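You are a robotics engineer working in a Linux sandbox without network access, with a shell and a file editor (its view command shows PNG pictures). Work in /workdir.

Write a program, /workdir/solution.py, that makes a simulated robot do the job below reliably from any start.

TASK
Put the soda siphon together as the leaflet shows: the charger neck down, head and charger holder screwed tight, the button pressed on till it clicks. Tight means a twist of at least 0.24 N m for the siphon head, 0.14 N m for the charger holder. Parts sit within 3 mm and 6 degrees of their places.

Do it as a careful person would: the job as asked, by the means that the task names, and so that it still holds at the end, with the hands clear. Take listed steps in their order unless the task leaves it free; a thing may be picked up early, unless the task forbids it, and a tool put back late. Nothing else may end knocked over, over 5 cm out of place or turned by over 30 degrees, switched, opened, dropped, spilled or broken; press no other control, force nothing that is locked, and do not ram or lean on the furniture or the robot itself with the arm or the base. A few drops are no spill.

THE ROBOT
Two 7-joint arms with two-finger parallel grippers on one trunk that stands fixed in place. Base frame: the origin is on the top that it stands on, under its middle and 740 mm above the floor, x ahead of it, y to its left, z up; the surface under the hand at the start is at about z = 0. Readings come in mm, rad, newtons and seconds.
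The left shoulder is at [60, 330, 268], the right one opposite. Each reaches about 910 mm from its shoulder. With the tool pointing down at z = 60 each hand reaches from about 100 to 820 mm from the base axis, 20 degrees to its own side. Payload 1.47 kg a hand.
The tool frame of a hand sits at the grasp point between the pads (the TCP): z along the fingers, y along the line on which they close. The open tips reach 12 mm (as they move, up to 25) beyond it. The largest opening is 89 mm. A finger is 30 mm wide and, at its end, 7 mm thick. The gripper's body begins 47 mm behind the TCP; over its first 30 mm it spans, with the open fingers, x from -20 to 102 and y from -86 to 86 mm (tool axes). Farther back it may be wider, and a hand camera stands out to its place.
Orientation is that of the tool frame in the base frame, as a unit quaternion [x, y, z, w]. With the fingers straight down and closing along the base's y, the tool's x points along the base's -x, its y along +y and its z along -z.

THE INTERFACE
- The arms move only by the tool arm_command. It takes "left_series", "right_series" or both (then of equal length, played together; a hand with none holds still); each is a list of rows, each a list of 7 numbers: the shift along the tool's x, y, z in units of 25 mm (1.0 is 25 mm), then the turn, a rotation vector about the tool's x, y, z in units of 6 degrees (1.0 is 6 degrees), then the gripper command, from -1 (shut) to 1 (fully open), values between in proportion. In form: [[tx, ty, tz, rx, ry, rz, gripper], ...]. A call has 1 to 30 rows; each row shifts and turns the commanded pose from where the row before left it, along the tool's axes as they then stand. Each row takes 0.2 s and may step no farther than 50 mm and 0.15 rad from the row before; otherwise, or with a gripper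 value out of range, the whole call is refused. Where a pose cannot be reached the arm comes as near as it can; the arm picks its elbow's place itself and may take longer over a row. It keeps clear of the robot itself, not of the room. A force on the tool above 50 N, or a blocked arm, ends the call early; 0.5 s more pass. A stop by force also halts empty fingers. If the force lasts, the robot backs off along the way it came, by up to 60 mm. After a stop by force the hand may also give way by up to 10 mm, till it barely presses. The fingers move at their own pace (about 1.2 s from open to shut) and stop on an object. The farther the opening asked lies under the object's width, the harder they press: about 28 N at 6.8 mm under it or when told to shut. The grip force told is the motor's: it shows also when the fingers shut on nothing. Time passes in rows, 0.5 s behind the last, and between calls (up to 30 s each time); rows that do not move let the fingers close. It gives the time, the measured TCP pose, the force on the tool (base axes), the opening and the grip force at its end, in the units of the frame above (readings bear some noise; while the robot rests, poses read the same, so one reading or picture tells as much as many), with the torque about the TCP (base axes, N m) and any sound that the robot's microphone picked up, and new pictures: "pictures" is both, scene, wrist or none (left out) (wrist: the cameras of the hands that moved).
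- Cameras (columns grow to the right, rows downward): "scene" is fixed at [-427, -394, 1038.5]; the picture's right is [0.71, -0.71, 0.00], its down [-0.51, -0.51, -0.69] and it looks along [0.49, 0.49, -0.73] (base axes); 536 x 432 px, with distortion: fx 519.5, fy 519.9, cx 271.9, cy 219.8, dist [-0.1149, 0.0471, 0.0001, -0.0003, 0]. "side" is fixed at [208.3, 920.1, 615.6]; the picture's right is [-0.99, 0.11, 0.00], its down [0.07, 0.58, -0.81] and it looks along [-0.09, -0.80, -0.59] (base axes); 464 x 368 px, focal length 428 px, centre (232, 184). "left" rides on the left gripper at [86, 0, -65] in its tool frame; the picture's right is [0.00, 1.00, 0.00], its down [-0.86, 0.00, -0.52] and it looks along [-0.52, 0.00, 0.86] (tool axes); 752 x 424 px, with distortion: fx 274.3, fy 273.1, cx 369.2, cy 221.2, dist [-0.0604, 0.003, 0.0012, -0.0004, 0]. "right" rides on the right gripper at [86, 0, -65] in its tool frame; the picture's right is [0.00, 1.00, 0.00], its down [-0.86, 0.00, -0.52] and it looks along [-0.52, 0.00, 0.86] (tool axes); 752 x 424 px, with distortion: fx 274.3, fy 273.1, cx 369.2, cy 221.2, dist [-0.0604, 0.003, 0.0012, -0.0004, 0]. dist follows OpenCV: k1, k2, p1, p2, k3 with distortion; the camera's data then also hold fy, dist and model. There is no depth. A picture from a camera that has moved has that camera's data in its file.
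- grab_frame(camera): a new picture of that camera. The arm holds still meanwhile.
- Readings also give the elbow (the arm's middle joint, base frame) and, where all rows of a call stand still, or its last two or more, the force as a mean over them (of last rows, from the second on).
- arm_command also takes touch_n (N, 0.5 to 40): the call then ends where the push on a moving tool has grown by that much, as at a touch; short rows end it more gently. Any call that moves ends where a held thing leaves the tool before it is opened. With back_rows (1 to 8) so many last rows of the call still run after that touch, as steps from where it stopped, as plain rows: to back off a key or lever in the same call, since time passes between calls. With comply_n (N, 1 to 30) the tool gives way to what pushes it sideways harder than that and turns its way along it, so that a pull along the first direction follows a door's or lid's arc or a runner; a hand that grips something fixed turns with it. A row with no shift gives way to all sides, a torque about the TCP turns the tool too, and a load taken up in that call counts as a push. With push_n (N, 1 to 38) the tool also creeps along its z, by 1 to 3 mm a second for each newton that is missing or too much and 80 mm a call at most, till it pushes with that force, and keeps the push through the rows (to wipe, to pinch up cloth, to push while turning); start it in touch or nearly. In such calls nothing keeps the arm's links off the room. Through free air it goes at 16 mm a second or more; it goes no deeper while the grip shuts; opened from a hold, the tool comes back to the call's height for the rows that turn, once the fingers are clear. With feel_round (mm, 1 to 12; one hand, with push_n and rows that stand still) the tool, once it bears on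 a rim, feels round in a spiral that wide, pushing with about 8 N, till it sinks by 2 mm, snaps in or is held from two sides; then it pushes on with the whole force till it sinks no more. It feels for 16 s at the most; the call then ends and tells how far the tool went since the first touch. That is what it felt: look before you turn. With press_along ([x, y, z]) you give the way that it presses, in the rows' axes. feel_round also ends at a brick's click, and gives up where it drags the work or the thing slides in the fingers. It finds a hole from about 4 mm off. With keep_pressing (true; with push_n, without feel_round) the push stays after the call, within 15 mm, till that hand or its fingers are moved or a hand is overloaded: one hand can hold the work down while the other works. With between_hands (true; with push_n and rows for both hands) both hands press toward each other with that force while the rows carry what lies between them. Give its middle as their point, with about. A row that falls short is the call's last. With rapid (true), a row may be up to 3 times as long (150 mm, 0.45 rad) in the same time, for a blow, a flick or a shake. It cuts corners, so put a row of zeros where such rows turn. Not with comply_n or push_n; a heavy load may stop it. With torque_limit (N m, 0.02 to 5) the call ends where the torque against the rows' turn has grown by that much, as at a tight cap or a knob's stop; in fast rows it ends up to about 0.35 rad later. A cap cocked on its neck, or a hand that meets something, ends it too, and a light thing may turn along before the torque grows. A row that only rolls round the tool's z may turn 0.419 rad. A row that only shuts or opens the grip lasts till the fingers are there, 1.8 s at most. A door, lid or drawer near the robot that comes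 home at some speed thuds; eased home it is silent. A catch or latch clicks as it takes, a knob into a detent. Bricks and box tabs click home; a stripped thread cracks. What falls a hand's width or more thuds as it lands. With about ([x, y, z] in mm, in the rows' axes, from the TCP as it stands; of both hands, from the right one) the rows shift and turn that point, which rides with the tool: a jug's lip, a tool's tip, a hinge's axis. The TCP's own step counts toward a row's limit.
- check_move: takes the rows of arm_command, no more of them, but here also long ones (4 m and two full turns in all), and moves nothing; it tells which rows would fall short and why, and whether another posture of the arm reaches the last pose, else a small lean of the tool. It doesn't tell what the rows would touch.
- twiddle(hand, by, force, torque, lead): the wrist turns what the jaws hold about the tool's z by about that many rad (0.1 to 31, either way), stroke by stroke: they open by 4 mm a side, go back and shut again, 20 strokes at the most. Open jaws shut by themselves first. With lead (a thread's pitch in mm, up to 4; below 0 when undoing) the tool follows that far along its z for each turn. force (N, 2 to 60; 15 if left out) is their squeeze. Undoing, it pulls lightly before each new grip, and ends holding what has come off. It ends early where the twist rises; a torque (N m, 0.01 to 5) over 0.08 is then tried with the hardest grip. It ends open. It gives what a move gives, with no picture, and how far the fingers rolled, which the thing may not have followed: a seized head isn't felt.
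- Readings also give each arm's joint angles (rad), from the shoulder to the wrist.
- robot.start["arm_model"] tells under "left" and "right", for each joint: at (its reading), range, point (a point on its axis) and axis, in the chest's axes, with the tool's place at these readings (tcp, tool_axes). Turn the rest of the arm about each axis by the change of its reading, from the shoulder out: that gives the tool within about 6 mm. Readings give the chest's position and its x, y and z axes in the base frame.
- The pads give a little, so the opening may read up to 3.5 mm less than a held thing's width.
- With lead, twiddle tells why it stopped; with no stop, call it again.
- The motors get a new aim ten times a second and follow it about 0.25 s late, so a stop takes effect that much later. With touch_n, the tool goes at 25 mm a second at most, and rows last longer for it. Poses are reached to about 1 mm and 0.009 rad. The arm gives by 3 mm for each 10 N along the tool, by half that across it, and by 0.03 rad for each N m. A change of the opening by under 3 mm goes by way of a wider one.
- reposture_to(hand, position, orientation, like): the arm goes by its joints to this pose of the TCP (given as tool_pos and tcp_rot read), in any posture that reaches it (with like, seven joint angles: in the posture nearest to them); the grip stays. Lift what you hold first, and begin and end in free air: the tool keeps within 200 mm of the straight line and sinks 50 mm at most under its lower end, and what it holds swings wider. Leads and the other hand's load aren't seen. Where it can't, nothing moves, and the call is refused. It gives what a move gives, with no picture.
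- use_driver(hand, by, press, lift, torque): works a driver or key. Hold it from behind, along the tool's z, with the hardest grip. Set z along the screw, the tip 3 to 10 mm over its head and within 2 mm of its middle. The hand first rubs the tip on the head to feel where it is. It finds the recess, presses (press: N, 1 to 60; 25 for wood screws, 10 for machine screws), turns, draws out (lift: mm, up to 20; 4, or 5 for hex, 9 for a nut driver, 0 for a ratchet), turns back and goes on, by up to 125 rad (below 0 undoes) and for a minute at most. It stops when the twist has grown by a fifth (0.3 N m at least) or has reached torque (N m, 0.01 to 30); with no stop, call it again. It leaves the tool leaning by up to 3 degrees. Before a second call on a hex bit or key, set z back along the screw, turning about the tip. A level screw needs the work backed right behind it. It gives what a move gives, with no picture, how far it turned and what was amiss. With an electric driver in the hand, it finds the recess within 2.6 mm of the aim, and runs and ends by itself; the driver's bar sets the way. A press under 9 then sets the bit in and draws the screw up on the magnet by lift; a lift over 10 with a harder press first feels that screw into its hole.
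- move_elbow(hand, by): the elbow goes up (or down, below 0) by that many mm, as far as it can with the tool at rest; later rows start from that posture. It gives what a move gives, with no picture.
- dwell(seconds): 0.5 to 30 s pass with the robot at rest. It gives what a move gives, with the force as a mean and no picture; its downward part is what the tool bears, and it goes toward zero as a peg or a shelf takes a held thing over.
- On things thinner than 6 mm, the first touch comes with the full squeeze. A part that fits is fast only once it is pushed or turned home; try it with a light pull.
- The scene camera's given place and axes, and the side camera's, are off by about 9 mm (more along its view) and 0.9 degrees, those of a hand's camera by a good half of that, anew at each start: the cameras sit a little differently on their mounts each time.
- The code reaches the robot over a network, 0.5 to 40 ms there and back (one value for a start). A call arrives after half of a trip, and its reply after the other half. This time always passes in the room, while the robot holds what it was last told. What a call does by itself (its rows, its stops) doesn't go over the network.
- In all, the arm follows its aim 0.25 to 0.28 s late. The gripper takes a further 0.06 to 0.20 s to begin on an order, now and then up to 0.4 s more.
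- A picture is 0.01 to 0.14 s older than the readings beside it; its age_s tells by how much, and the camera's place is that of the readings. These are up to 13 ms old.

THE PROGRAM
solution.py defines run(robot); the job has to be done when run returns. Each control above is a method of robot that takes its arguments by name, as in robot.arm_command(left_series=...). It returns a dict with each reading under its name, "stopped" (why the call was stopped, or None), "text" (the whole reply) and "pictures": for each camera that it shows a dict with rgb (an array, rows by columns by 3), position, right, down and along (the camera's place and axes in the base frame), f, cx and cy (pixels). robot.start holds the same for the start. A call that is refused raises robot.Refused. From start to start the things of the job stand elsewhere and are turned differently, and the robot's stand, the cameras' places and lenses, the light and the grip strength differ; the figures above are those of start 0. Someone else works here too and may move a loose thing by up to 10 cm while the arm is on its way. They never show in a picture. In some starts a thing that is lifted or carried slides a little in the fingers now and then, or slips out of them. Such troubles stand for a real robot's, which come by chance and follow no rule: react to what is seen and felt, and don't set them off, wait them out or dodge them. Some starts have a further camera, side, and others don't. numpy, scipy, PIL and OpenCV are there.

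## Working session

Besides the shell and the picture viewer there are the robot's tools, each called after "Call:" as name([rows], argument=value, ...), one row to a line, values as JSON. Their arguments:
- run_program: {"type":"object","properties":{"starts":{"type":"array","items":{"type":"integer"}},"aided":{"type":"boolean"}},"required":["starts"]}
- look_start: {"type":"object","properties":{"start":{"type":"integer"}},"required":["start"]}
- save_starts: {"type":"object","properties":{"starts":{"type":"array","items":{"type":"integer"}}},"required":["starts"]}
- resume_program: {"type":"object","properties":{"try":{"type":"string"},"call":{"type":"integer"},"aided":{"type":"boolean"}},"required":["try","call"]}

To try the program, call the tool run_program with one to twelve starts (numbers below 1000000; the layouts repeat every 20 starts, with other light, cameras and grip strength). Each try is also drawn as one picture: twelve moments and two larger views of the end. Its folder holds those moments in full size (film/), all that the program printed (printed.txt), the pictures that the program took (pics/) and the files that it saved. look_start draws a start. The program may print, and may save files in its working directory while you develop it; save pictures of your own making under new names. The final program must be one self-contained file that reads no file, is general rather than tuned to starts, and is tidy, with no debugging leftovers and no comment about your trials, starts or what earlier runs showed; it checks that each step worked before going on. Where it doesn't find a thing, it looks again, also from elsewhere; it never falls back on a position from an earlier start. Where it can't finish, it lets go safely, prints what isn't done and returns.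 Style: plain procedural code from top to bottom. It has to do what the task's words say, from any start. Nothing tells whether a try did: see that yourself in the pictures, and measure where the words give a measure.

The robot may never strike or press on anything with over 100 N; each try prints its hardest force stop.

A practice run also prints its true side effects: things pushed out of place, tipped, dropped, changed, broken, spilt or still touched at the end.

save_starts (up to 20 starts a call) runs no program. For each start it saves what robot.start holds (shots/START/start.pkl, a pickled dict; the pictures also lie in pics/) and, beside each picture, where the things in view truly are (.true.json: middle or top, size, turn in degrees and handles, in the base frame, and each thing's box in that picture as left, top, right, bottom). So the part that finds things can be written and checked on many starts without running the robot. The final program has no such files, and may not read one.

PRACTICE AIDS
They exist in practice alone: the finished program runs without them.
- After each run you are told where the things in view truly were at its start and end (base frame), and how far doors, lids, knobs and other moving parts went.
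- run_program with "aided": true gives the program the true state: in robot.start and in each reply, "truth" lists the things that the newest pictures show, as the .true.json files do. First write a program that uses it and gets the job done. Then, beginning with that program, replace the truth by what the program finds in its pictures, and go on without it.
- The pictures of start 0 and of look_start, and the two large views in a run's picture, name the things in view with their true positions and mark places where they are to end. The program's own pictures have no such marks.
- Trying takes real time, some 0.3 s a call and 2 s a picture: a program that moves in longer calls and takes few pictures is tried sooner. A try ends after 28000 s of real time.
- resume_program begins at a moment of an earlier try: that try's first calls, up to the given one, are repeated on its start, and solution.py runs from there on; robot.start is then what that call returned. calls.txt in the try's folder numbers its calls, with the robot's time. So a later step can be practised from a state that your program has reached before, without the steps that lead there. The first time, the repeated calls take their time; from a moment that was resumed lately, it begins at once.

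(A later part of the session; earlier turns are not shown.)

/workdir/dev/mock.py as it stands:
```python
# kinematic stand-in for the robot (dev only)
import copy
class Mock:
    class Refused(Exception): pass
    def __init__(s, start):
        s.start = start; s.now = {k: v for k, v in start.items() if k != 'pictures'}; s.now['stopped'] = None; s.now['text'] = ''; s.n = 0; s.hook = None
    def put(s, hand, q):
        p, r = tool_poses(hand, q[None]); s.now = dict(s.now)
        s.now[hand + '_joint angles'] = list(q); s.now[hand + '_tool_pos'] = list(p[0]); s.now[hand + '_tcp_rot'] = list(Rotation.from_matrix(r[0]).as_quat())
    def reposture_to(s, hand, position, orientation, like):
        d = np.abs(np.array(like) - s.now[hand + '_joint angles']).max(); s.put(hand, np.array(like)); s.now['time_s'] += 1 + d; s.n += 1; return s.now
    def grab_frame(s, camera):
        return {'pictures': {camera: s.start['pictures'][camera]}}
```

```bash
cd /workdir; cat dev/p9_job.py dev/devlog.py dev/off.py
```

```text
# ---------------------------------------------------------------- taking and placing

def holding(name):
    return next((hand for hand in HANDS if state['load'][hand] and state['load'][hand][0] == name), None)


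def close_on(hand, name, width):
    """Shut the fingers, and check by their opening that they have the part."""
    wide = state['width'][hand]
    set_fingers(hand, 0.0)
    log('  shut on', name, opening_of(hand), state['now'][hand + '_gripper_force'], np.array(state['now'][hand + '_ft_force']))  #DEV
    if abs(opening_of(hand) - width) > 4:
        set_fingers(hand, wide)
        raise Trouble(f'the fingers missed the {name}')


def fetch(name, site=None):
    """Take a part, with a last look from close by, and lift it clear."""
    if name not in world:
        search(name)
    way = set_out(plan_grasp, name, site)
    hand = way['hand']
    shift = look_at(hand, name)[1]
    path = [shifted(pose, shift) for pose in way['path']]
    state['way back'][hand] = path[:1]
    slide(hand, path[1], within=1.5)
    for k in range(2, len(path)):
        state['way back'][hand] = path[:k]
        if feel_toward(hand, path[k], 6.0):
            raise Trouble(f'the fingers touched something by the {name}')
    close_on(hand, name, GRASP[name][1])
    place, rot = compose(invert(tool_of(hand)), world.pop(name))
    state['load'][hand] = name, (place * [1, 0, 1], rot)
    draw_back(hand)
    return hand


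def draw_back(hand):
    """Lead a hand out the way it came in."""
    poses, state['way back'][hand] = state['way back'][hand], []
    for pose in reversed(poses):
        slide(hand, pose, 12.0)


def foot_of(hand):
    return compose(tool_of(hand), state['load'][hand][1])[0]


def bring_over(hand, foot, height):
    """Bring the held part upright to a height over a spot, turning the hand no more than needed."""
    grip = state['load'][hand][1]
    pose = standing(*foot[:2], height, yaw_of(compose(tool_of(hand), grip)[1]))
    slide(hand, compose(pose, invert(grip)), within=0.5)


def lower(hand, name, foot, touch):
    """Lower the held part to its seat. Where it lands on a rim, try again a little aside."""
    for aside in [0 * UP] + [radius * heading(angle) for radius in (1.6, 3.2) for angle in np.arange(5) * 0.8 * math.pi + radius]:
        bring_over(hand, foot + aside, touch + 5)
        state['heard'] = ''
        feel_toward(hand, shifted(tool_of(hand), UP * (foot[2] - 2 - foot_of(hand)[2])), 3.0, 2.0 if name == 'button' else 3.5)
        short = foot_of(hand)[2] - foot[2]
        log('  lowered', name, 'short %.1f' % short, 'aside', (foot_of(hand) - foot)[:2], state['heard'])  #DEV
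        if press_on(hand) if name == 'button' else short < SEAT[name][2]:
            return
        slide(hand, shifted(tool_of(hand), UP * (touch + 5 - foot_of(hand)[2])), 10.0)
    raise Trouble(f'the {name} does not go in')


def press_on(hand):
    """Press the button down, gently enough not to tip the bottle. Returns whether it clicked."""
    def clicked():
        return 'snap' in state['heard'] or 'click' in state['heard']

    if not clicked() and foot_of(hand)[2] < SEAT['button'][1] - 3:
        feel_toward(hand, shifted(tool_of(hand), -5 * UP), 7.0, 1.0)
    return clicked()


def let_go(hand):
    name, grip = state['load'][hand]
    pose = compose(tool_of(hand), grip)
    state['load'][hand] = None
    set_fingers(hand, GRASP[name][2])
    return pose


def set_down(hand, site):
    """Stand the held part on the table."""
    name, grip = state['load'][hand]
    way = set_out(plan_placing, name, hand, grip, site)
    state['way back'][hand] = way['path'][1:2]
    measure_load(take_view(hand))
    slide(hand, way['path'][1])
    bring_over(hand, site, 8.0)
    feel_toward(hand, shifted(tool_of(hand), -14 * UP), 2.0, 2.0)
    place, rot = let_go(hand)
    world[name] = standing(*place[:2], 0.0, yaw_of(rot))
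    state['way back'][hand] = [shifted(tool_of(hand), 50 * UP)]
    draw_back(hand)


def put_on(hand, name):
    """Put the held part on its seat, let go, and see that it sits there."""
    way = set_out(plan_placing, name, hand, state['load'][hand][1])
    view, shift = look_at(hand, 'bottle')
    measure_load(view)
    path = [shifted(pose, shift) for pose in way['path']]
    state['way back'][hand] = path[:2]
    slide(hand, path[1])
    lower(hand, name, *seat_of(name))
    place, rot = let_go(hand)
    stack[name] = standing(*SEAT[name][0])
    if name == 'head':
        world['bottle'] = standing(*world['bottle'][0], yaw_of(rot))
    draw_back(hand)
    check_seated(hand, name)


def check_seated(hand, name):
    view = look_at(hand, 'bottle')[0]
    foot = measure_seated(view, name)
    if foot is None or np.linalg.norm((foot - stack[name][0]) * [1, 1, 0.6]) > 3:
        log('NOT SEATED', name, foot)  #DEV


# ---------------------------------------------------------------- screwing

def twist_on(hand):
    return abs(state['now'][hand + '_wrist_torque'][2])


def grip_for_turning(hand, name, yaw):
    slide(hand, turning_pose(name, yaw, stack[name][0][2]), 10.0, within=1.2)
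    close_on(hand, name, GRASP[name][1])


def turn(hand, name, angle, step, **options):
    """Roll the gripped part on by an angle, or till the twist rises. Returns how far it went."""
    before = yaw_of(tool_of(hand)[1])
    stopped = play(hand, roll_rows(hand, angle, step) + still_rows(hand, 3 * (step < 0.05)), **options)
    place, rot = tool_of(hand)
    if opening_of(hand) < GRASP[name][1] - 6 or np.linalg.norm((place - world['bottle'][0])[:2]) > 8:
        raise Trouble(f'the fingers lost the {name}')
    world['bottle'] = place * [1, 1, 0], world['bottle'][1]
    turned = (before - yaw_of(rot) + 0.3) % (2 * math.pi) - 0.3
    log('  turned %.2f of %.2f' % (turned, angle), 'z %.1f' % place[2], np.array(state['now'][hand + '_ft_force']), 'T', twist_on(hand), 'q', joints_of(hand))  #DEV
    return turned, bool(stopped)


def ease_off(hand, name):
    """Take the push off, then open the fingers."""
    push = max(state['now'][hand + '_ft_force'][2], 0.0)
    play(hand, [[0.0, 0.0, -0.4 * push / 25, 0.0, 0.0, 0.0, -1.0]])
    set_fingers(hand, GRASP[name][2] - 4)


def roll_back(hand, name, yaw, angle):
    """Roll the open fingers back, clear of what is under them."""
    slide(hand, turning_pose(name, yaw - angle, stack[name][0][2]), within=2.0)
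    if play(hand, roll_rows(hand, -angle, 0.35)):
        raise Trouble(f'the {hand} hand was stopped on its way')


def look_from_above(hand, name, yaw):
    """Rise off a part that was being turned, and find anew where the siphon stands and its spout points."""
    set_fingers(hand, GRASP[name][2] + 16)
    slide(hand, turning_pose(name, yaw, stack[name][0][2] + 55))
    view = take_view(hand)
    pose, match = fit_standing('bottle', [view], world['bottle'][0], 3.0)
    log_fit('above', 'bottle', pose, match)  #DEV
    if match < SHOWS:
        state['last seen']['bottle'] = world.pop('bottle')[0]
        raise Trouble('the bottle is not where it was')
    world['bottle'] = pose
    return view


def run_down(hand, name, yaw, stroke):
    """Screw a part down, stroke by stroke, till it sits. A light push keeps the bottle from turning along."""
    seat = THREAD[name][0]
    to_go = (stack[name][0][2] - seat) / PITCH * 2 * math.pi
    for _ in range(round(1.5 * to_go / stroke) + 3):
        grip_for_turning(hand, name, yaw)
        play(hand, still_rows(hand, 3), push_n=11)
        turned, stopped = turn(hand, name, stroke, 0.25, push_n=11, torque_limit=0.11)
        to_go -= 0.9 * turned
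        stack[name] = standing(0, 0, seat + max(to_go, 0) * PITCH / (2 * math.pi))
        ease_off(hand, name)
        roll_back(hand, name, yaw, turned)
        if to_go < (3 if stopped else -4):
            return


def spin_spout_from(hand, name, yaw, side, stroke):
    """Turn the whole siphon on the table till a hand that comes from a side has room under the spout."""
    for _ in range(3):
        past = (side - yaw_of(world['bottle'][1])) % (2 * math.pi)
        if SPOUT_ROOM < past < 2 * math.pi - SPOUT_ROOM - 0.7:
            return
        grip_for_turning(hand, name, yaw)
        turned = turn(hand, name, min((2.4 - past) % (2 * math.pi), stroke), 0.2)[0]
        ease_off(hand, name)
        roll_back(hand, name, yaw, turned)
        look_from_above(hand, name, yaw)


def hold_bottle(hand, beside):
    way = set_out(plan_hold, hand, beside, yaw_of(world['bottle'][1]))
    state['way back'][hand] = way['path'][:1]
    slide(hand, way['path'][1], within=1.5)
    state['way back'][hand] = way['path'][:2]
    if feel_toward(hand, way['path'][2], 6.0, 5.0):
        raise Trouble('the fingers touched something by the bottle')
    close_on(hand, 'bottle', 59.5)


def tighten(hand, name, push):
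    """Turn the part on in small steps till the wrist reads the twist that it is to have."""
    play(hand, still_rows(hand, 5), push_n=push)
    twists = [0.0]
    for _ in range(14):
        turn(hand, name, 0.05, 0.025, push_n=push)
        twists.append(twist_on(hand))
        if min(twists[-2:]) > THREAD[name][2] - 0.03 or twists[-1] > THREAD[name][2] + 0.1:
            break
    return max(np.convolve(twists, [0.5, 0.5]))


def screw_tight(name):
    """Screw a part down and tighten it, with the other hand on the bottle or else pressing it hard on the table."""
    way = set_out(plan_screwing, name)
    hand, helper, yaw = way['hand'], other_hand(way['hand']), yaw_of(-way['path'][0][1])
    state['way back'][hand] = way['path'][:1]
    look_from_above(hand, name, yaw)
    run_down(hand, name, yaw, way['stroke'])
    measure_seated(look_from_above(hand, name, yaw), name)
    if way['hold']:
        spin_spout_from(hand, name, yaw, yaw_of(way['hold']['path'][-1][1]), way['stroke'])
        hold_bottle(helper, way['postures'][1])
        look_from_above(hand, name, yaw)
    grip_for_turning(hand, name, yaw)
    twist = tighten(hand, name, {'head': 18, 'holder': 6}[name] if way['hold'] else {'head': 36, 'holder': 20}[name])
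    ease_off(hand, name)
    slide(hand, shifted(tool_of(hand), 40 * UP))
    set_fingers(helper, WIDEST)
    draw_back(helper)
    stack[name] = standing(0, 0, THREAD[name][0])
    foot = measure_seated(look_from_above(hand, name, yaw), name)
    state['way back'][hand] = []
    log('tight', name, twist, foot)  #DEV
    if twist < THREAD[name][2] - 0.06:
        raise Trouble(f'the {name} did not come tight')
    print(f'The {name} is screwed on with {twist:.2f} N m.')


# ---------------------------------------------------------------- the job

def free_sites(count):
    """Free spots on the table, those that both arms reach best first, and not too close to each other."""
    spots = table_cells(20, 90).reshape(-1, 3)
    room = np.minimum(room_distance(spots + UP * 30, ('bottle',)), room_distance(spots + UP * 200, ('bottle',)) - 20)
    worth = np.minimum(room, 130) - 0.3 * np.linalg.norm(spots - [260, 0, 0], axis=1) - 1e3 * (room < 55)
    sites = []
    for spot in spots[np.argsort(-worth)[:200]]:
        if all(np.linalg.norm(spot - site) > 60 for site in sites):
            sites.append(spot)
    return sites[:count]


def choose_site():
    """Leave the bottle where it is if the job can be done there; otherwise find it a better place."""
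    best, rating = None, site_rating(world['bottle'][0], -np.inf) + 6
    for site in free_sites(5):
        if rating > GOOD - 4:
            break
        if (better := site_rating(site, rating)) > rating:
            best, rating = site, better
    log('site', best, rating, state['site log'])  #DEV
    return best


def move_bottle(site):
    if 'bottle' not in world or np.linalg.norm(world['bottle'][0] - site) > 25:
        set_down(holding('bottle') or fetch('bottle', site), site)


def fit_part(name):
    if name not in stack:
        put_on(holding(name) or fetch(name), name)
        print(f'The {name} is in place.')


def get_clear():
    """After a trouble: open the empty hands and lead both out the way they came in."""
    for hand in HANDS:
        try:
            if state['load'][hand] is None and state['width'][hand] == 0:
                set_fingers(hand, min(max(opening_of(hand), 26) + 20, WIDEST))
            draw_back(hand)
        except Trouble as trouble:
            print(f'While drawing back, {trouble}.')


def keep_trying(step, *arguments):
    state['dead ends'] = []
    for _ in range(7):
        try:
            if 'bottle' not in world and not holding('bottle'):
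                search('bottle')
            return step(*arguments)
        except Trouble as trouble:
            print(f'Trouble: {trouble}.')
            log('^')  #DEV
            get_clear()
    raise Trouble('it went wrong too often')


def run(robot):
    for known in (state, world, stack):
        known.clear()
    state.update({'robot': robot, 'now': robot.start, 'dice': np.random.default_rng(0), 'mount': {}, 'heard': '',
                  'width': dict.fromkeys(HANDS, WIDEST), 'load': dict.fromkeys(HANDS), 'last seen': {}, 'dead ends': [],
                  'trail': {hand: [] for hand in HANDS}, 'way back': {hand: [] for hand in HANDS}})
    views = [make_view(name, picture) for name, picture in robot.start['pictures'].items()]
    [keep_view(view, robot.start) for view in views]  #DEV
    try:
        take_stock(views)
        site = choose_site()
        if site is not None:
            keep_trying(move_bottle, site)
        for name in ORDER:
            keep_trying(fit_part, name)
            if name in THREAD:
                keep_trying(screw_tight, name)
    except Trouble as trouble:
        print(f'Not done: {trouble}.')
    for hand in HANDS:
        park(hand)


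import pickle, time
np.set_printoptions(precision=2, suppress=True, linewidth=200)
def log(*a):
    print('[%.0f]' % state['now']['time_s'], *a)
def log_call(hand):
    now = state['now']
    extra = [l for l in now['text'].split('\n') if l and not l.startswith(('time_s', 'left_', 'right_', 'chest', 'left joints', 'right joints', 'stops so far', 'hardest press', 'stopped', 'The force', 'truth'))]
    if now['stopped'] or extra or state.get('verbose'):
        log('  call', hand, np.array(now[hand + '_tool_pos']), 'F', np.array(now[hand + '_ft_force']), 'Tz', now[hand + '_wrist_torque'][2], 'w', now[hand + '_opening'], now[hand + '_gripper_force'], (now['stopped'] or '')[:90], str(extra or '')[:200])
def log_posture(hand, like):
    if np.abs(like - joints_of(hand)).max() > 0.3:
        log('  POSTURE differs', like, joints_of(hand))
def true_off(name, pose):
    t = state.get('fresh', {}).get(name)
    if t is None: return ''
    return 'off truth %s' % (pose[0] - t[0]) + (' yaw %.0f' % math.degrees((yaw_of(pose[1]) - yaw_of(t[1]) + math.pi) % (2 * math.pi) - math.pi) if name == 'head' else '') + ' true tilt %s' % state['tilts'].get(name)
def log_found(name, match):
    t = state.get('truth', {}).get(name)
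    log('found', name, world[name][0], '%.2f' % match, '' if t is None else 'off %s' % (world[name][0] - t[0]))
def log_fit(what, name, pose, match):
    log(' ', what, name, pose[0], '%.2f' % match, true_off(name, pose), 'head ' + true_off('head', compose(pose, stack['head'])) if name == 'bottle' and 'head' in stack else '')
def log_load(name, before, pose, match, rot):
    log('  load', name, 'slid', (pose[0] - before[0]) @ rot, 'swung %.1f' % np.degrees(turn_of(pose[1] @ before[1].T) @ rot[:, 1]), '%.2f' % match, true_off(name, pose), '| before', true_off(name, before))
LONG = {'bottle': 'siphon bottle', 'level tube': 'level tube', 'riser tube': 'riser tube', 'gasket': 'gasket ring', 'head': 'siphon head', 'button': 'push button', 'charger': 'gas charger', 'holder': 'charger holder', 'rack': 'tube holder', 'leaflet': 'soda siphon leaflet'}
def true_world(truth):
    out = {}
    for t in truth or []:
        for short, long in LONG.items():
            if t['name'] == long:
                yaw = math.radians(t['yaw']); c = np.array(t['centre'], float)
                if short == 'head': c = c - 27.5 * heading(yaw)
                out[short] = standing(c[0], c[1], t['foot_top_z'][0], yaw)
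    return out
def dump(cam, name):
    r = state['robot'].grab_frame(camera=cam)
    d = {k: v for k, v in state['now'].items() if k not in ('pictures', 'text', 'truth')}
    d['pic'] = r['pictures'][cam]; d['cam'] = cam; d['truth'] = r.get('truth')
    pickle.dump(d, open(name + '.pkl', 'wb'))
    return d
def show(d, *names):
    for t in d.get('truth') or []:
        if any(n in t['name'] for n in names): log('   truth', t['name'], t['centre'], t['yaw'], t['tilt'], t['foot_top_z'])
def begin0(robot):
    state.update(robot=robot, now=robot.start, width={h: WIDEST for h in HANDS}, load={h: None for h in HANDS}, dice=np.random.default_rng(0), mount={}, trail={h: [] for h in HANDS}, heard=''); state.update({'keep above': 0.0, 'dead ends': [], 'last seen': {}, 'way back': {h: [] for h in HANDS}})
def keep_view(view, reply={}):
    state['fresh'] = true_world(reply.get('truth')); state['truth'] = {**state.get('truth', {}), **state['fresh']}
    state['tilts'] = {k: t['tilt'] for k, v in LONG.items() for t in reply.get('truth') or [] if t['name'] == v}
    state['nview'] = state.get('nview', 0) + 1
    if state.get('save', True):
        pickle.dump({k: v for k, v in view.items()} | {'n': state['nview'], 't': state['now']['time_s'], 'mounts': dict(state['mount']), 'world': dict(world), 'stack': dict(stack), 'load': dict(state['load']), 'tag': state.get('tag'), 'truth': dict(state['truth']), 'raw truth': reply.get('truth')}, open('view%03d.pkl' % state['nview'], 'wb'))
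import sys,glob,os,pickle,json
sys.path.insert(0,'/workdir/dev')
import viz
from viz import tile,big
_src=''.join(open(f).read() for f in sorted(glob.glob('/workdir/dev/p[0-9]*.py')))+open('/workdir/dev/devlog.py').read()
open('/tmp/all_src.py','w').write(_src)
exec(compile(_src,'/tmp/all_src.py','exec'))
def fresh(st):
    class R: start=st
    state.clear();world.clear(); stack.clear();begin0(R)
def old_view(f):
    d=pickle.load(open(f,'rb'));state['now']=d;v=make_view(d['cam'],d['pic']);v['file']=os.path.basename(f);return v
def bgr(v): return np.ascontiguousarray(v['rgb'][:,:,::-1])
exec(open('/workdir/dev/mock.py').read())
def load_views(run):
    V=[pickle.load(open(f,'rb')) for f in sorted(glob.glob(f'/workdir/runs/{run}/view*.pkl'))]
    for v in V: v.setdefault('held',None)
    return V
def set_joints(v):
    state['now']=dict(state['now'])
    for h in HANDS: state['now'][h+'_joint angles']=list(v['joints'][h]); state['now'][h+'_opening']=v['openings'][h]
def layout(s):
    st=viz.start(s); state.clear(); world.clear(); stack.clear(); begin0(Mock(st)); state['save']=False
    vs=[make_view(n,p) for n,p in st['pictures'].items()]
    state['table']=pickle.load(open('/workdir/dev/tabs.pkl','rb'))[s%20]
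    W=true_world(list(viz.things(s%20+20).values())); W.update(true_world(list(viz.things(s%20).values())))
    W.setdefault('rack',(W['riser tube'][0]*[1,1,0],W['riser tube'][1]))
    W.setdefault('leaflet',standing(480,40,0,math.radians(-150)))
    world.update(W)
def load_run(run, quiet=True):
    s=int(run.split('start')[1]); V=load_views(run)
    st=viz.start(s) if s<40 else viz.start(s%20)
    state.clear(); world.clear(); stack.clear(); begin0(Mock(st)); state['save']=False
    for v in V:
        if v['name'] in HANDS: state.setdefault(v['name']+' view',v)
    c=f'/tmp/cal_{run}.pkl'
    if os.path.exists(c): state['mount'],state['points'],state['table']=pickle.load(open(c,'rb'))
    else:
        S=[v for v in V if v['tag'] in ('start','survey')]; find_table(S[:4])
        state['points']=calibrate([v for v in S if v['name'] in HANDS]); pickle.dump((state['mount'],state['points'],state['table']),open(c,'wb'))
    T={}
    for v in V[::-1]: T.update(v['truth'])
    if 'riser tube' in T: T.setdefault('rack',(T['riser tube'][0]*[1,1,0],T['riser tube'][1]))
    return V,T
def draw_fit(v,name,pose,around,k=4,size=110):
    e=outline(v,name,pose,around); c=project(v,middle_of(name,pose))[0]
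    x0,y0=int(c[0])-size//2,int(c[1])-size//2
    im=cv2.warpAffine(bgr(v),np.array([[k,0,(-x0+.5)*k-.5],[0,k,(-y0+.5)*k-.5]]),(size*k,size*k),flags=cv2.INTER_CUBIC)
    if e:
        m=edge_match(e,e['pixels'],0.7)
        for p,q in zip(e['pixels'],m): cv2.circle(im,(int(((p[0]-x0+.5)*k-.5)*16),int(((p[1]-y0+.5)*k-.5)*16)),16,(0,255,0) if q>.4 else (255,255,0) if q>.1 else (255,0,255),-1,cv2.LINE_AA,4)
    return im
```

```bash
cd /workdir; ls runs; ls runs/022_start24 | head -80; cut -c1-220 runs/022_start24/printed.txt | head -90; cat dev/viz.py dev/mock.py
```

```text
002_start18
003_start1
004_start6
004_start7
005_start7
006_start0
007_start16
008_start16
009_start16
010_start16
011_start16
012_start16
013_start16
014_start16
015_start16
016_start16
017_start16
019_start22
019_start23
019_start26
019_start33
020_start16
021_start16
022_start20
022_start24
022_start27
022_start32
calls.txt
film
film.png
pics
printed.txt
solution.py
view001.pkl
view002.pkl
view003.pkl
view004.pkl
view005.pkl
view006.pkl
view007.pkl
view008.pkl
view009.pkl
view010.pkl
view011.pkl
view012.pkl
view013.pkl
view014.pkl
view015.pkl
view016.pkl
view017.pkl
view018.pkl
view019.pkl
view020.pkl
view021.pkl
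view022.pkl
view023.pkl
view024.pkl
view025.pkl
view026.pkl
view027.pkl
view028.pkl
view029.pkl
view030.pkl
view031.pkl
view032.pkl
view033.pkl
view034.pkl
view035.pkl
view036.pkl
view037.pkl
view038.pkl
view039.pkl
view040.pkl
view041.pkl
view042.pkl
view043.pkl
view044.pkl
view045.pkl
view046.pkl
view047.pkl
view048.pkl
view049.pkl
view050.pkl
view051.pkl
view052.pkl
view053.pkl
view054.pkl
view055.pkl
view056.pkl
view057.pkl
view058.pkl
view059.pkl
view060.pkl
view061.pkl
view062.pkl
view063.pkl
view064.pkl
view065.pkl
view066.pkl
view067.pkl
view068.pkl
view069.pkl
view070.pkl
view071.pkl
view072.pkl
view073.pkl
view074.pkl
[25]   POSTURE differs [ 1.2  -0.02  0.02  1.55  0.26  1.75 -1.98] [ 0.78 -0.02  0.43  1.55  0.27  1.75 -1.99]
[26]   POSTURE differs [ 1.46 -0.    0.    1.63  0.2   1.75 -1.77] [ 0.89 -0.01  0.56  1.63  0.2   1.75 -1.77]
[62] calibration 3106 1260 median miss 0.17313335407837832 [ 0.83  0.72 -1.25 -0.67  0.32 -0.44  1.57 -3.57  7.47 -0.5   0.02 -0.57] [0.19 0.26 0.35 0.02 0.02 0.01 0.23 0.31 0.38 0.04 0.02 0.02]
[62] leaflet 327 [18.42  8.62  0.  ] 0.3961861408644842
[62] rack 1092 [4.45 3.75 0.  ] 0.6568426055114547
[62] found bottle [157.7  119.42   0.  ] 0.63 off [0.7  0.42 0.  ]
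[62] found head [271.99 304.48   0.  ] 0.61 off [ 0.82 -0.29  0.  ]
[62] found gasket [ 190.08 -245.1     0.  ] 0.71 off [1.08 0.9  0.  ]
[62] found charger [ 85.67 522.61   0.  ] 0.73 off [-0.33 -0.39  0.  ]
[62] found button [360.4  108.44   0.  ] 0.74 off [0.4  0.44 0.  ]
[62] found holder [ 336.09 -119.39    0.  ] 0.55 off [1.09 0.61 0.  ]
[62] found level tube [191.92 319.21   0.  ] 0.55 off [-0.08  0.21  0.  ]
[62] found riser tube [314.89 557.17   6.  ] 0.62 off [-0.11 -0.83  0.  ]
[62] site None 24.069365445054192 [('level tube', [('left', 22)]), ('riser tube', [('left', 36)]), ('gasket', [('right', 18)]), ('head', [('right', 35), ('left', 27)]), ('button', [('left', 36)]), ('charger', [('left', 2
[62] plan_grasp level tube left rating 22 [ 0.32 -0.69  0.04  2.91 -0.14  1.4  -0.29] tool z [-0.37  0.31 -0.88]
[84]   look level tube [192.12 318.62   0.  ] 0.71 off truth [ 0.12 -0.38  0.  ] true tilt 0 
[89]   shut on level tube 33.0 21.2 [-0.7  0.3  0.9]
[91] plan_placing level tube left rating 36 [ 1.12 -0.53 -0.    2.52  0.03  1.65  0.06] tool z [-0.24  0.41 -0.88]
[93]   look bottle [156.77 118.6    0.  ] 0.66 off truth [-0.23 -0.4   0.  ] true tilt 0 
[93]   load level tube slid [-0.72  0.07  1.77] swung -0.7 0.42 off truth [-0.06  0.17 -0.9 ] true tilt 0 | before off truth [ 0.74 -1.08  0.31] true tilt 0
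[100]   call left [158.3 115.5 169.8] F [0.1 0.  0.5] Tz -0.01 w 33.0 20.6 stopped in row 11 (left hand): the force on the tool changed by as much as was asked; the  
[100]   lowered level tube short -1.0 aside [-0.65  0.29] 
[104]   look bottle [156.35 118.17   0.  ] 0.69 off truth [-0.65 -0.83  0.  ] true tilt 0 
[104]   seated level tube [156.12 118.25 107.73] 0.75 off truth [ 0.12 -0.75 -0.27] true tilt 0 
The level tube is in place.
[104] plan_grasp riser tube left rating 36 [-0.73 -0.45  0.    2.41  0.    1.18  2.41] tool z [ 0.  0. -1.]
[110]   look riser tube [313.93 557.99   6.  ] 0.61 off truth [-1.07 -0.01  0.  ] true tilt 0 
[115]   shut on riser tube 11.6 21.3 [-0.1  0.8 -0.3]
[118] plan_placing riser tube left rating 34 [ 1.11 -0.82 -0.1   2.42 -0.07  1.54 -1.74] tool z [-0.    0.01 -1.  ]
[124]   call left [222.3 142.6 321.8] F [-0.2  0.  -0.1] Tz -0.02 w 0.0 16.9 stopped (left hand): the held thing left the tool; the commanded pose is now the measured  ['heard: thud, thud']
Trouble: the riser tube left the fingers.
[124] ^
[219] rack 1043 [2.08 2.75 0.  ] 0.667010587452138
Trouble: the riser tube was not found.
[219] ^
[299] rack 1037 [2.44 3.14 0.  ] 0.6274106306645031
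Trouble: the riser tube was not found.
[299] ^
[376] rack 1019 [0.73 1.27 0.  ] 0.6863854680973706
Trouble: the riser tube was not found.
[376] ^
[475] rack 997 [0.61 3.76 0.  ] 0.663232480845233
Trouble: the riser tube was not found.
[475] ^
[565] rack 1033 [2.06 0.94 0.  ] 0.6619217450715267
Trouble: the riser tube was not found.
[565] ^
[655] rack 1076 [3.91 2.74 0.  ] 0.7423684049447985
Trouble: the riser tube was not found.
[655] ^
Not done: it went wrong too often.
import cv2,numpy as np,pickle,json,glob
from scipy.spatial.transform import Rotation as Rot
np.set_printoptions(precision=2,suppress=True,linewidth=170)
def proj(c,P):
    P=np.atleast_2d(np.array(P,float))-c['position']
    z=P@np.array(c['along']);x=P@np.array(c['right'])/z;y=P@np.array(c['down'])/z
    k=c.get('dist',[0]*5);r2=x*x+y*y;f=1+k[0]*r2+k[1]*r2*r2+k[4]*r2**3
    xd=x*f+2*k[2]*x*y+k[3]*(r2+2*x*x);yd=y*f+k[2]*(r2+2*y*y)+2*k[3]*x*y
    return np.c_[c['f']*xd+c['cx'],c.get('fy',c['f'])*yd+c['cy']],z
def start(s): return pickle.load(open(f'/workdir/shots/{s}/start.pkl','rb'))
def things(s):
    T={}
    for f in glob.glob(f'/workdir/shots/{s}/pics/*.true.json'):
        for t in json.load(open(f))['things']: T[t['name']]=t
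    return T
def tile(ims,n):
    h=max(i.shape[0] for i in ims);w=max(i.shape[1] for i in ims)
    ims=[np.pad(i,((0,h-i.shape[0]),(0,w-i.shape[1]),(0,0))) for i in ims]
    while len(ims)%n: ims.append(ims[0]*0)
    return np.vstack([np.hstack(ims[i:i+n]) for i in range(0,len(ims),n)])
def bgr(c): return np.ascontiguousarray(c['rgb'][:,:,::-1])
def big(im,k): return cv2.resize(im,None,fx=k,fy=k,interpolation=cv2.INTER_CUBIC)
# kinematic stand-in for the robot (dev only)
import copy
class Mock:
    class Refused(Exception): pass
    def __init__(s, start):
        s.start = start; s.now = {k: v for k, v in start.items() if k != 'pictures'}; s.now['stopped'] = None; s.now['text'] = ''; s.n = 0; s.hook = None
    def put(s, hand, q):
        p, r = tool_poses(hand, q[None]); s.now = dict(s.now)
        s.now[hand + '_joint angles'] = list(q); s.now[hand + '_tool_pos'] = list(p[0]); s.now[hand + '_tcp_rot'] = list(Rotation.from_matrix(r[0]).as_quat())
    def reposture_to(s, hand, position, orientation, like):
        d = np.abs(np.array(like) - s.now[hand + '_joint angles']).max(); s.put(hand, np.array(like)); s.now['time_s'] += 1 + d; s.n += 1; return s.now
    def grab_frame(s, camera):
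        return {'pictures': {camera: s.start['pictures'][camera]}}
```

```bash
cd /workdir; cut -c1-200 runs/022_start32/printed.txt | grep -v "  call" | sed -n 12,140p
```

```text
[67] site None 26.036450799297768 [('level tube', [('left', 36)]), ('riser tube', [('left', 36)]), ('gasket', [('right', 36)]), ('head', [('left', 26), ('right', 27)]), ('button', [('left', 24)]), ('c
[67] plan_grasp level tube left rating 36 [ 0.28  0.02  0.    2.33  0.    0.79 -2.51] tool z [ 0.  0. -1.]
[90]   look level tube [476.54 211.84   0.  ] 0.75 off truth [ 0.54 -0.16  0.  ] true tilt 0 
[94]   shut on level tube 32.2 27.7 [ 0.6  0.1 -0.3]
[97] plan_placing level tube left rating 36 [ 1.   -0.47  0.08  2.51  0.04  1.1   1.75] tool z [ 0. -0. -1.]
[104]   look bottle [250.28  65.85   0.  ] 0.68 off truth [ 0.28 -0.15  0.  ] true tilt 0 
[104]   load level tube slid [-2.07  0.27 -3.98] swung -1.6 0.40 off truth [-1.22 -0.82 -0.02] true tilt 1 | before off truth [ 0.21  0.69 -4.  ] true tilt 1
[111]   lowered level tube short 4.1 aside [-0.17 -0.22] 
[118]   lowered level tube short 4.5 aside [-0.83  0.58] 
[125]   lowered level tube short 4.7 aside [-0.06 -1.75] 
[132]   lowered level tube short 4.4 aside [ 1.87 -0.7 ] 
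[138]   lowered level tube short 3.9 aside [-0.5  -0.35] 
[142]   look bottle [251.15  66.32   0.  ] 0.66 off truth [0.15 0.32 0.  ] true tilt 0 
[142]   seated level tube [251.57  66.78 110.32] 0.65 off truth [0.57 0.78 2.32] true tilt 0 
The level tube is in place.
[142] plan_grasp riser tube left rating 36 [-0.41 -0.11 -0.    2.1  -0.    1.15 -2.16] tool z [ 0.  0. -1.]
[150]   look riser tube [463.16 505.74   6.  ] 0.65 off truth [0.16 0.74 0.  ] true tilt 0 
[155]   shut on riser tube 12.1 27.6 [-0.7  0.6 -1.3]
[158] plan_placing riser tube left rating 36 [ 0.92 -0.66 -0.04  2.34 -0.02  1.46 -0.5 ] tool z [-0.  0. -1.]
[162]   look bottle [251.11  66.35   0.  ] 0.68 off truth [0.11 0.35 0.  ] true tilt 0 
[162]   load riser tube slid [-1.97 -0.08 -0.03] swung -0.8 0.36 off truth [-0.28  1.79  0.54] true tilt 1 | before off truth [-0.03 -0.16  0.5 ] true tilt 1
[173]   lowered riser tube short 0.1 aside [ 0.27 -1.71] 
[179]   look bottle [251.13  65.4    0.  ] 0.61 off truth [ 0.13 -0.6   0.  ] true tilt 0 
[179]   seated riser tube [251.29  64.94  27.97] 0.28 off truth [ 0.29  0.94 -1.03] true tilt 0 
[179] NOT SEATED riser tube None
The riser tube is in place.
[179] plan_grasp gasket right rating 36 [ 1.43  0.18 -0.    2.24 -0.    0.73 -1.71] tool z [ 0.  0. -1.]
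[188]   look gasket [125.97 130.27   0.  ] 0.72 off truth [-0.03  0.27  0.  ] true tilt 0 
[193]   shut on gasket 30.8 27.7 [-0.7  0.7  0.4]
[196] plan_placing gasket right rating 36 [ 1.17 -0.09  0.05  2.18  0.01  1.06  1.56] tool z [-0. -0. -1.]
[201]   look bottle [251.65  66.41   0.  ] 0.54 off truth [0.65 0.41 0.  ] true tilt 0 
[201]   load gasket slid [-2.07 -0.44  0.74] swung 0.6 0.50 off truth [-1.89  1.06 -1.33] true tilt 1 | before off truth [-0.08 -0.05 -0.6 ] true tilt 1
[207]   lowered gasket short 11.0 aside [ 0.12 -0.29] 
[210]   lowered gasket short 11.1 aside [0.15 1.53] 
[214]   lowered gasket short 9.8 aside [-0.45 -1.95] 
[219]   lowered gasket short 11.9 aside [1.4  1.52] 
[224]   lowered gasket short -1.3 aside [-0.81  0.72] 
[228]   look bottle [251.73  66.35   0.  ] 0.65 off truth [0.73 0.35 0.  ] true tilt 0 
[228]   seated gasket [251.68  66.52 150.71] 0.78 off truth [-0.32  0.52 -1.29] true tilt 0 
The gasket is in place.
[228] plan_grasp head left rating 26 [ 1.96 -0.81 -0.    2.94 -0.    1.01 -2.56] tool z [ 0.  0. -1.]
[238]   look head [-26.37 114.32   0.  ] 0.58 off truth [-0.04 -0.63  0.  ] yaw 2 true tilt 0 
[243]   shut on head 26.4 27.7 [-0.3  0.1  0.5]
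[245] plan_placing head left rating 36 [ 0.98 -0.62  0.06  2.48  0.04  1.28  0.98] tool z [ 0. -0. -1.]
[252]   look bottle [251.78  66.02   0.  ] 0.69 off truth [0.78 0.02 0.  ] true tilt 0 
[252]   load head slid [-0.66 -0.54 -0.04] swung -0.5 0.41 off truth [-0.69  0.21  0.04] yaw 1 true tilt 0 | before off truth [-0.05 -0.36  0.  ] yaw 2 true tilt 0
[257]   lowered head short -0.2 aside [-1.1   0.14] 
[261]   look bottle [250.6  66.1   0. ] 0.62 off truth [0.6 0.1 0. ] true tilt 0 head off truth [ 0.03 -0.3   0.2 ] yaw -0 true tilt 0
[261]   seated head [250.32  66.18 136.36] 0.61 off truth [-0.25 -0.23 -0.64] yaw -0 true tilt 0 
The head is in place.
[261] plan_screwing head right rating 27 [ 1.32 -0.12 -0.19  2.07 -0.02  1.19 -2.7 ] tool z [ 0.  0. -1.]
[276]   above bottle [250.52  66.45   0.  ] 0.61 off truth [0.52 0.45 0.  ] true tilt 0 head off truth [-0.05  0.04  0.2 ] yaw 3 true tilt 0
[280]   shut on head 25.8 27.8 [ 0.4  0.4 -0.2]
[287]   turned 5.39 of 5.40 z 209.8 [ 2.8  0.6 10.8] T 0.06 q [ 0.92 -0.08  0.2   2.18  0.02  1.02  2.66]
[296]   shut on head 25.7 27.6 [ 0.  -0.8  0.3]
[302]   turned 5.39 of 5.40 z 209.4 [1.5 0.5 9.2] T 0.01 q [ 0.75 -0.07  0.36  2.18  0.03  1.02  2.65]
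[311]   shut on head 26.2 28.0 [0.1 0.4 1. ]
[317]   turned 5.39 of 5.40 z 205.7 [-1.2 -2.1  9.2] T 0.04 q [ 0.67 -0.05  0.44  2.16  0.02  1.03  2.66]
[326]   shut on head 26.2 27.9 [0.7 0.  0.3]
[332]   turned 4.88 of 5.40 z 204.4 [ 0.2 -0.7  1.1] T 0.03 q [ 0.64 -0.05  0.47  2.16  0.02  1.02  2.15]
[340]   above bottle [257.03  74.56   0.  ] 0.63 off truth [0.03 0.56 0.  ] true tilt 0 head off truth [0.21 0.81 0.15] yaw -0 true tilt 0
[340]   seated head [257.2   74.73 127.41] 0.60 off truth [ 0.39  0.98 -0.59] yaw -0 true tilt 0 
[340] plan_hold left left rating 22 [ 0.43  0.59 -0.15  1.78  0.59  1.88  0.35] tool z [-0.89 -0.24 -0.39]
[353]   shut on bottle 59.7 27.4 [-0.2  0.4  1.2]
[353]   above bottle [255.82  75.25   0.  ] 0.43 off truth [-0.18  0.25  0.  ] true tilt 0 head off truth [-0.23 -0.08  0.15] yaw -136 true tilt 0
[360]   shut on head 26.5 27.8 [-0.1 -1.8  0.7]
[363]   turned 0.05 of 0.05 z 204.5 [-0.5 -6.6 17.9] T 0.0 q [ 0.73 -0.04  0.39  2.15  0.01  1.02 -2.68]
[364]   turned 0.05 of 0.05 z 203.2 [ 0.  -6.4 17.6] T 0.09 q [ 0.72 -0.04  0.39  2.16  0.01  1.01 -2.63]
[366]   turned 0.05 of 0.05 z 202.2 [ 0.2 -6.  19.2] T 0.04 q [ 0.72 -0.03  0.4   2.15  0.01  1.02 -2.57]
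[368]   turned 0.04 of 0.05 z 202.1 [ 0.3 -5.5 17.5] T 0.1 q [ 0.72 -0.03  0.4   2.15  0.    1.02 -2.53]
[369]   turned 0.05 of 0.05 z 202.0 [ 0.2 -5.3 16.2] T 0.16 q [ 0.72 -0.03  0.4   2.15  0.    1.02 -2.48]
[371]   turned 0.05 of 0.05 z 201.9 [-0.1 -5.3 17.7] T 0.24 q [ 0.72 -0.03  0.4   2.15  0.    1.02 -2.43]
[372]   turned 0.05 of 0.05 z 201.9 [ 0.7 -6.1 17.5] T 0.29 q [ 0.72 -0.03  0.4   2.15  0.    1.02 -2.38]
[374]   turned 0.05 of 0.05 z 201.8 [ 0.  -6.3 19.1] T 0.29 q [ 0.72 -0.03  0.4   2.15  0.    1.02 -2.33]
[375]   turned 0.05 of 0.05 z 201.7 [-0.6 -6.1 16.2] T 0.26 q [ 0.72 -0.04  0.4   2.16  0.    1.01 -2.28]
[377]   turned 0.04 of 0.05 z 201.2 [-2.  -5.9 17.3] T 0.2 q [ 0.72 -0.03  0.4   2.15  0.01  1.01 -2.24]
[378]   turned 0.06 of 0.05 z 200.1 [-0.9 -7.4 19.8] T 0.19 q [ 0.72 -0.03  0.41  2.16  0.    1.01 -2.17]
[380]   turned 0.05 of 0.05 z 199.4 [-0.5 -7.6 18.8] T 0.25 q [ 0.71 -0.03  0.41  2.16  0.01  1.   -2.13]
[381]   turned 0.04 of 0.05 z 199.4 [-1.2 -5.9 20.5] T 0.27 q [ 0.71 -0.03  0.41  2.16  0.01  1.01 -2.09]
[383]   turned 0.05 of 0.05 z 199.3 [-1.6 -7.9 17.5] T 0.35 q [ 0.71 -0.03  0.41  2.16  0.01  1.01 -2.04]
[393]   above bottle [253.8   74.89   0.  ] 0.55 off truth [-0.2  -0.11  0.  ] true tilt 0 head off truth [-0.2   0.65  0.  ] yaw -5 true tilt 0
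[393]   seated head [254.02  75.1  127.37] 0.50 off truth [ 0.03  0.86 -0.63] yaw -5 true tilt 0 
[393] tight head 0.31 [ -0.24  -0.19 127.37]
The head is screwed on with 0.31 N m.
[393] plan_grasp button left rating 23 [ 0.64 -0.54 -0.04  2.91  0.11  1.26  0.2 ] tool z [-0.45  0.16 -0.88]
[403]   look button [158.25 229.39   0.  ] 0.67 off truth [-0.75  0.39  0.  ] true tilt 0 
[408]   shut on button 19.1 27.6 [ 0.3  0.1 -0.4]
[410] plan_placing button left rating 35 [ 0.92 -0.35 -0.02  2.35  0.25  1.57  0.5 ] tool z [-0.45  0.16 -0.88]
[414]   look bottle [253.27  74.6    0.  ] 0.37 off truth [-0.73 -0.4   0.  ] true tilt 0 head off truth [-0.72  0.35  0.  ] yaw -3 true tilt 0
Trouble: the bottle is not where it was.
[414] ^
[478] found bottle [253.87  75.08   0.  ] 0.60 off [-0.13  0.08  0.  ]
[478] plan_placing button left rating 35 [ 0.92 -0.34 -0.02  2.34  0.26  1.57  0.51] tool z [-0.45  0.16 -0.88]
[489]   look bottle [254.24  74.73   0.  ] 0.40 off truth [ 0.24 -0.27  0.  ] true tilt 0 head off truth [0.25 0.48 0.  ] yaw -3 true tilt 0
Trouble: the bottle is not where it was.
[489] ^
[506] found bottle [253.83  75.14   0.  ] 0.63 off [-0.17  0.14  0.  ]
[506] plan_placing button left rating 35 [ 0.93 -0.34 -0.02  2.34  0.26  1.57  0.51] tool z [-0.45  0.16 -0.88]
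[514]   look bottle [253.84  74.71   0.  ] 0.39 off truth [-0.16 -0.29  0.  ] true tilt 0 head off truth [-0.15  0.47  0.  ] yaw -2 true tilt 0
Trouble: the bottle is not where it was.
[514] ^
[535] found bottle [253.68  75.02   0.  ] 0.65 off [-0.32  0.02  0.  ]
[535] plan_placing button left rating 35 [ 0.93 -0.34 -0.02  2.34  0.26  1.57  0.51] tool z [-0.45  0.16 -0.88]
[544]   look bottle [253.87  74.7    0.  ] 0.38 off truth [-0.13 -0.3   0.  ] true tilt 0 head off truth [-0.13  0.45  0.  ] yaw -2 true tilt 0
Trouble: the bottle is not where it was.
[544] ^
[562] found bottle [253.78  75.19   0.  ] 0.62 off [-0.22  0.19  0.  ]
[562] plan_placing button left rating 35 [ 0.93 -0.34 -0.02  2.34  0.26  1.57  0.51] tool z [-0.45  0.16 -0.88]
[572]   look bottle [253.73  74.72   0.  ] 0.41 off truth [-0.27 -0.28  0.  ] true tilt 0 head off truth [-0.26  0.47  0.  ] yaw -3 true tilt 0
Trouble: the bottle is not where it was.
[572] ^
[591] found bottle [253.59  75.16   0.  ] 0.63 off [-0.41  0.16  0.  ]
[591] plan_placing button left rating 35 [ 0.93 -0.34 -0.02  2.34  0.26  1.57  0.51] tool z [-0.45  0.16 -0.88]
[600]   look bottle [253.9   74.54   0.  ] 0.41 off truth [-0.1  -0.46  0.  ] true tilt 0 head off truth [-0.1  0.3  0. ] yaw -3 true tilt 0
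Trouble: the bottle is not where it was.
[600] ^
[627] found bottle [253.94  75.03   0.  ] 0.63 off [-0.06  0.03  0.  ]
[627] plan_placing button left rating 35 [ 0.92 -0.34 -0.02  2.34  0.26  1.57  0.51] tool z [-0.45  0.16 -0.88]
[637]   look bottle [253.98  74.68   0.  ] 0.41 off truth [-0.02 -0.32  0.  ] true tilt 0 head off truth [-0.02  0.43  0.  ] yaw -3 true tilt 0
Trouble: the bottle is not where it was.
[637] ^
Not done: it went wrong too often.
Traceback (most recent call last):
  File "solution.py", line 1784, in run
    park(hand)
```

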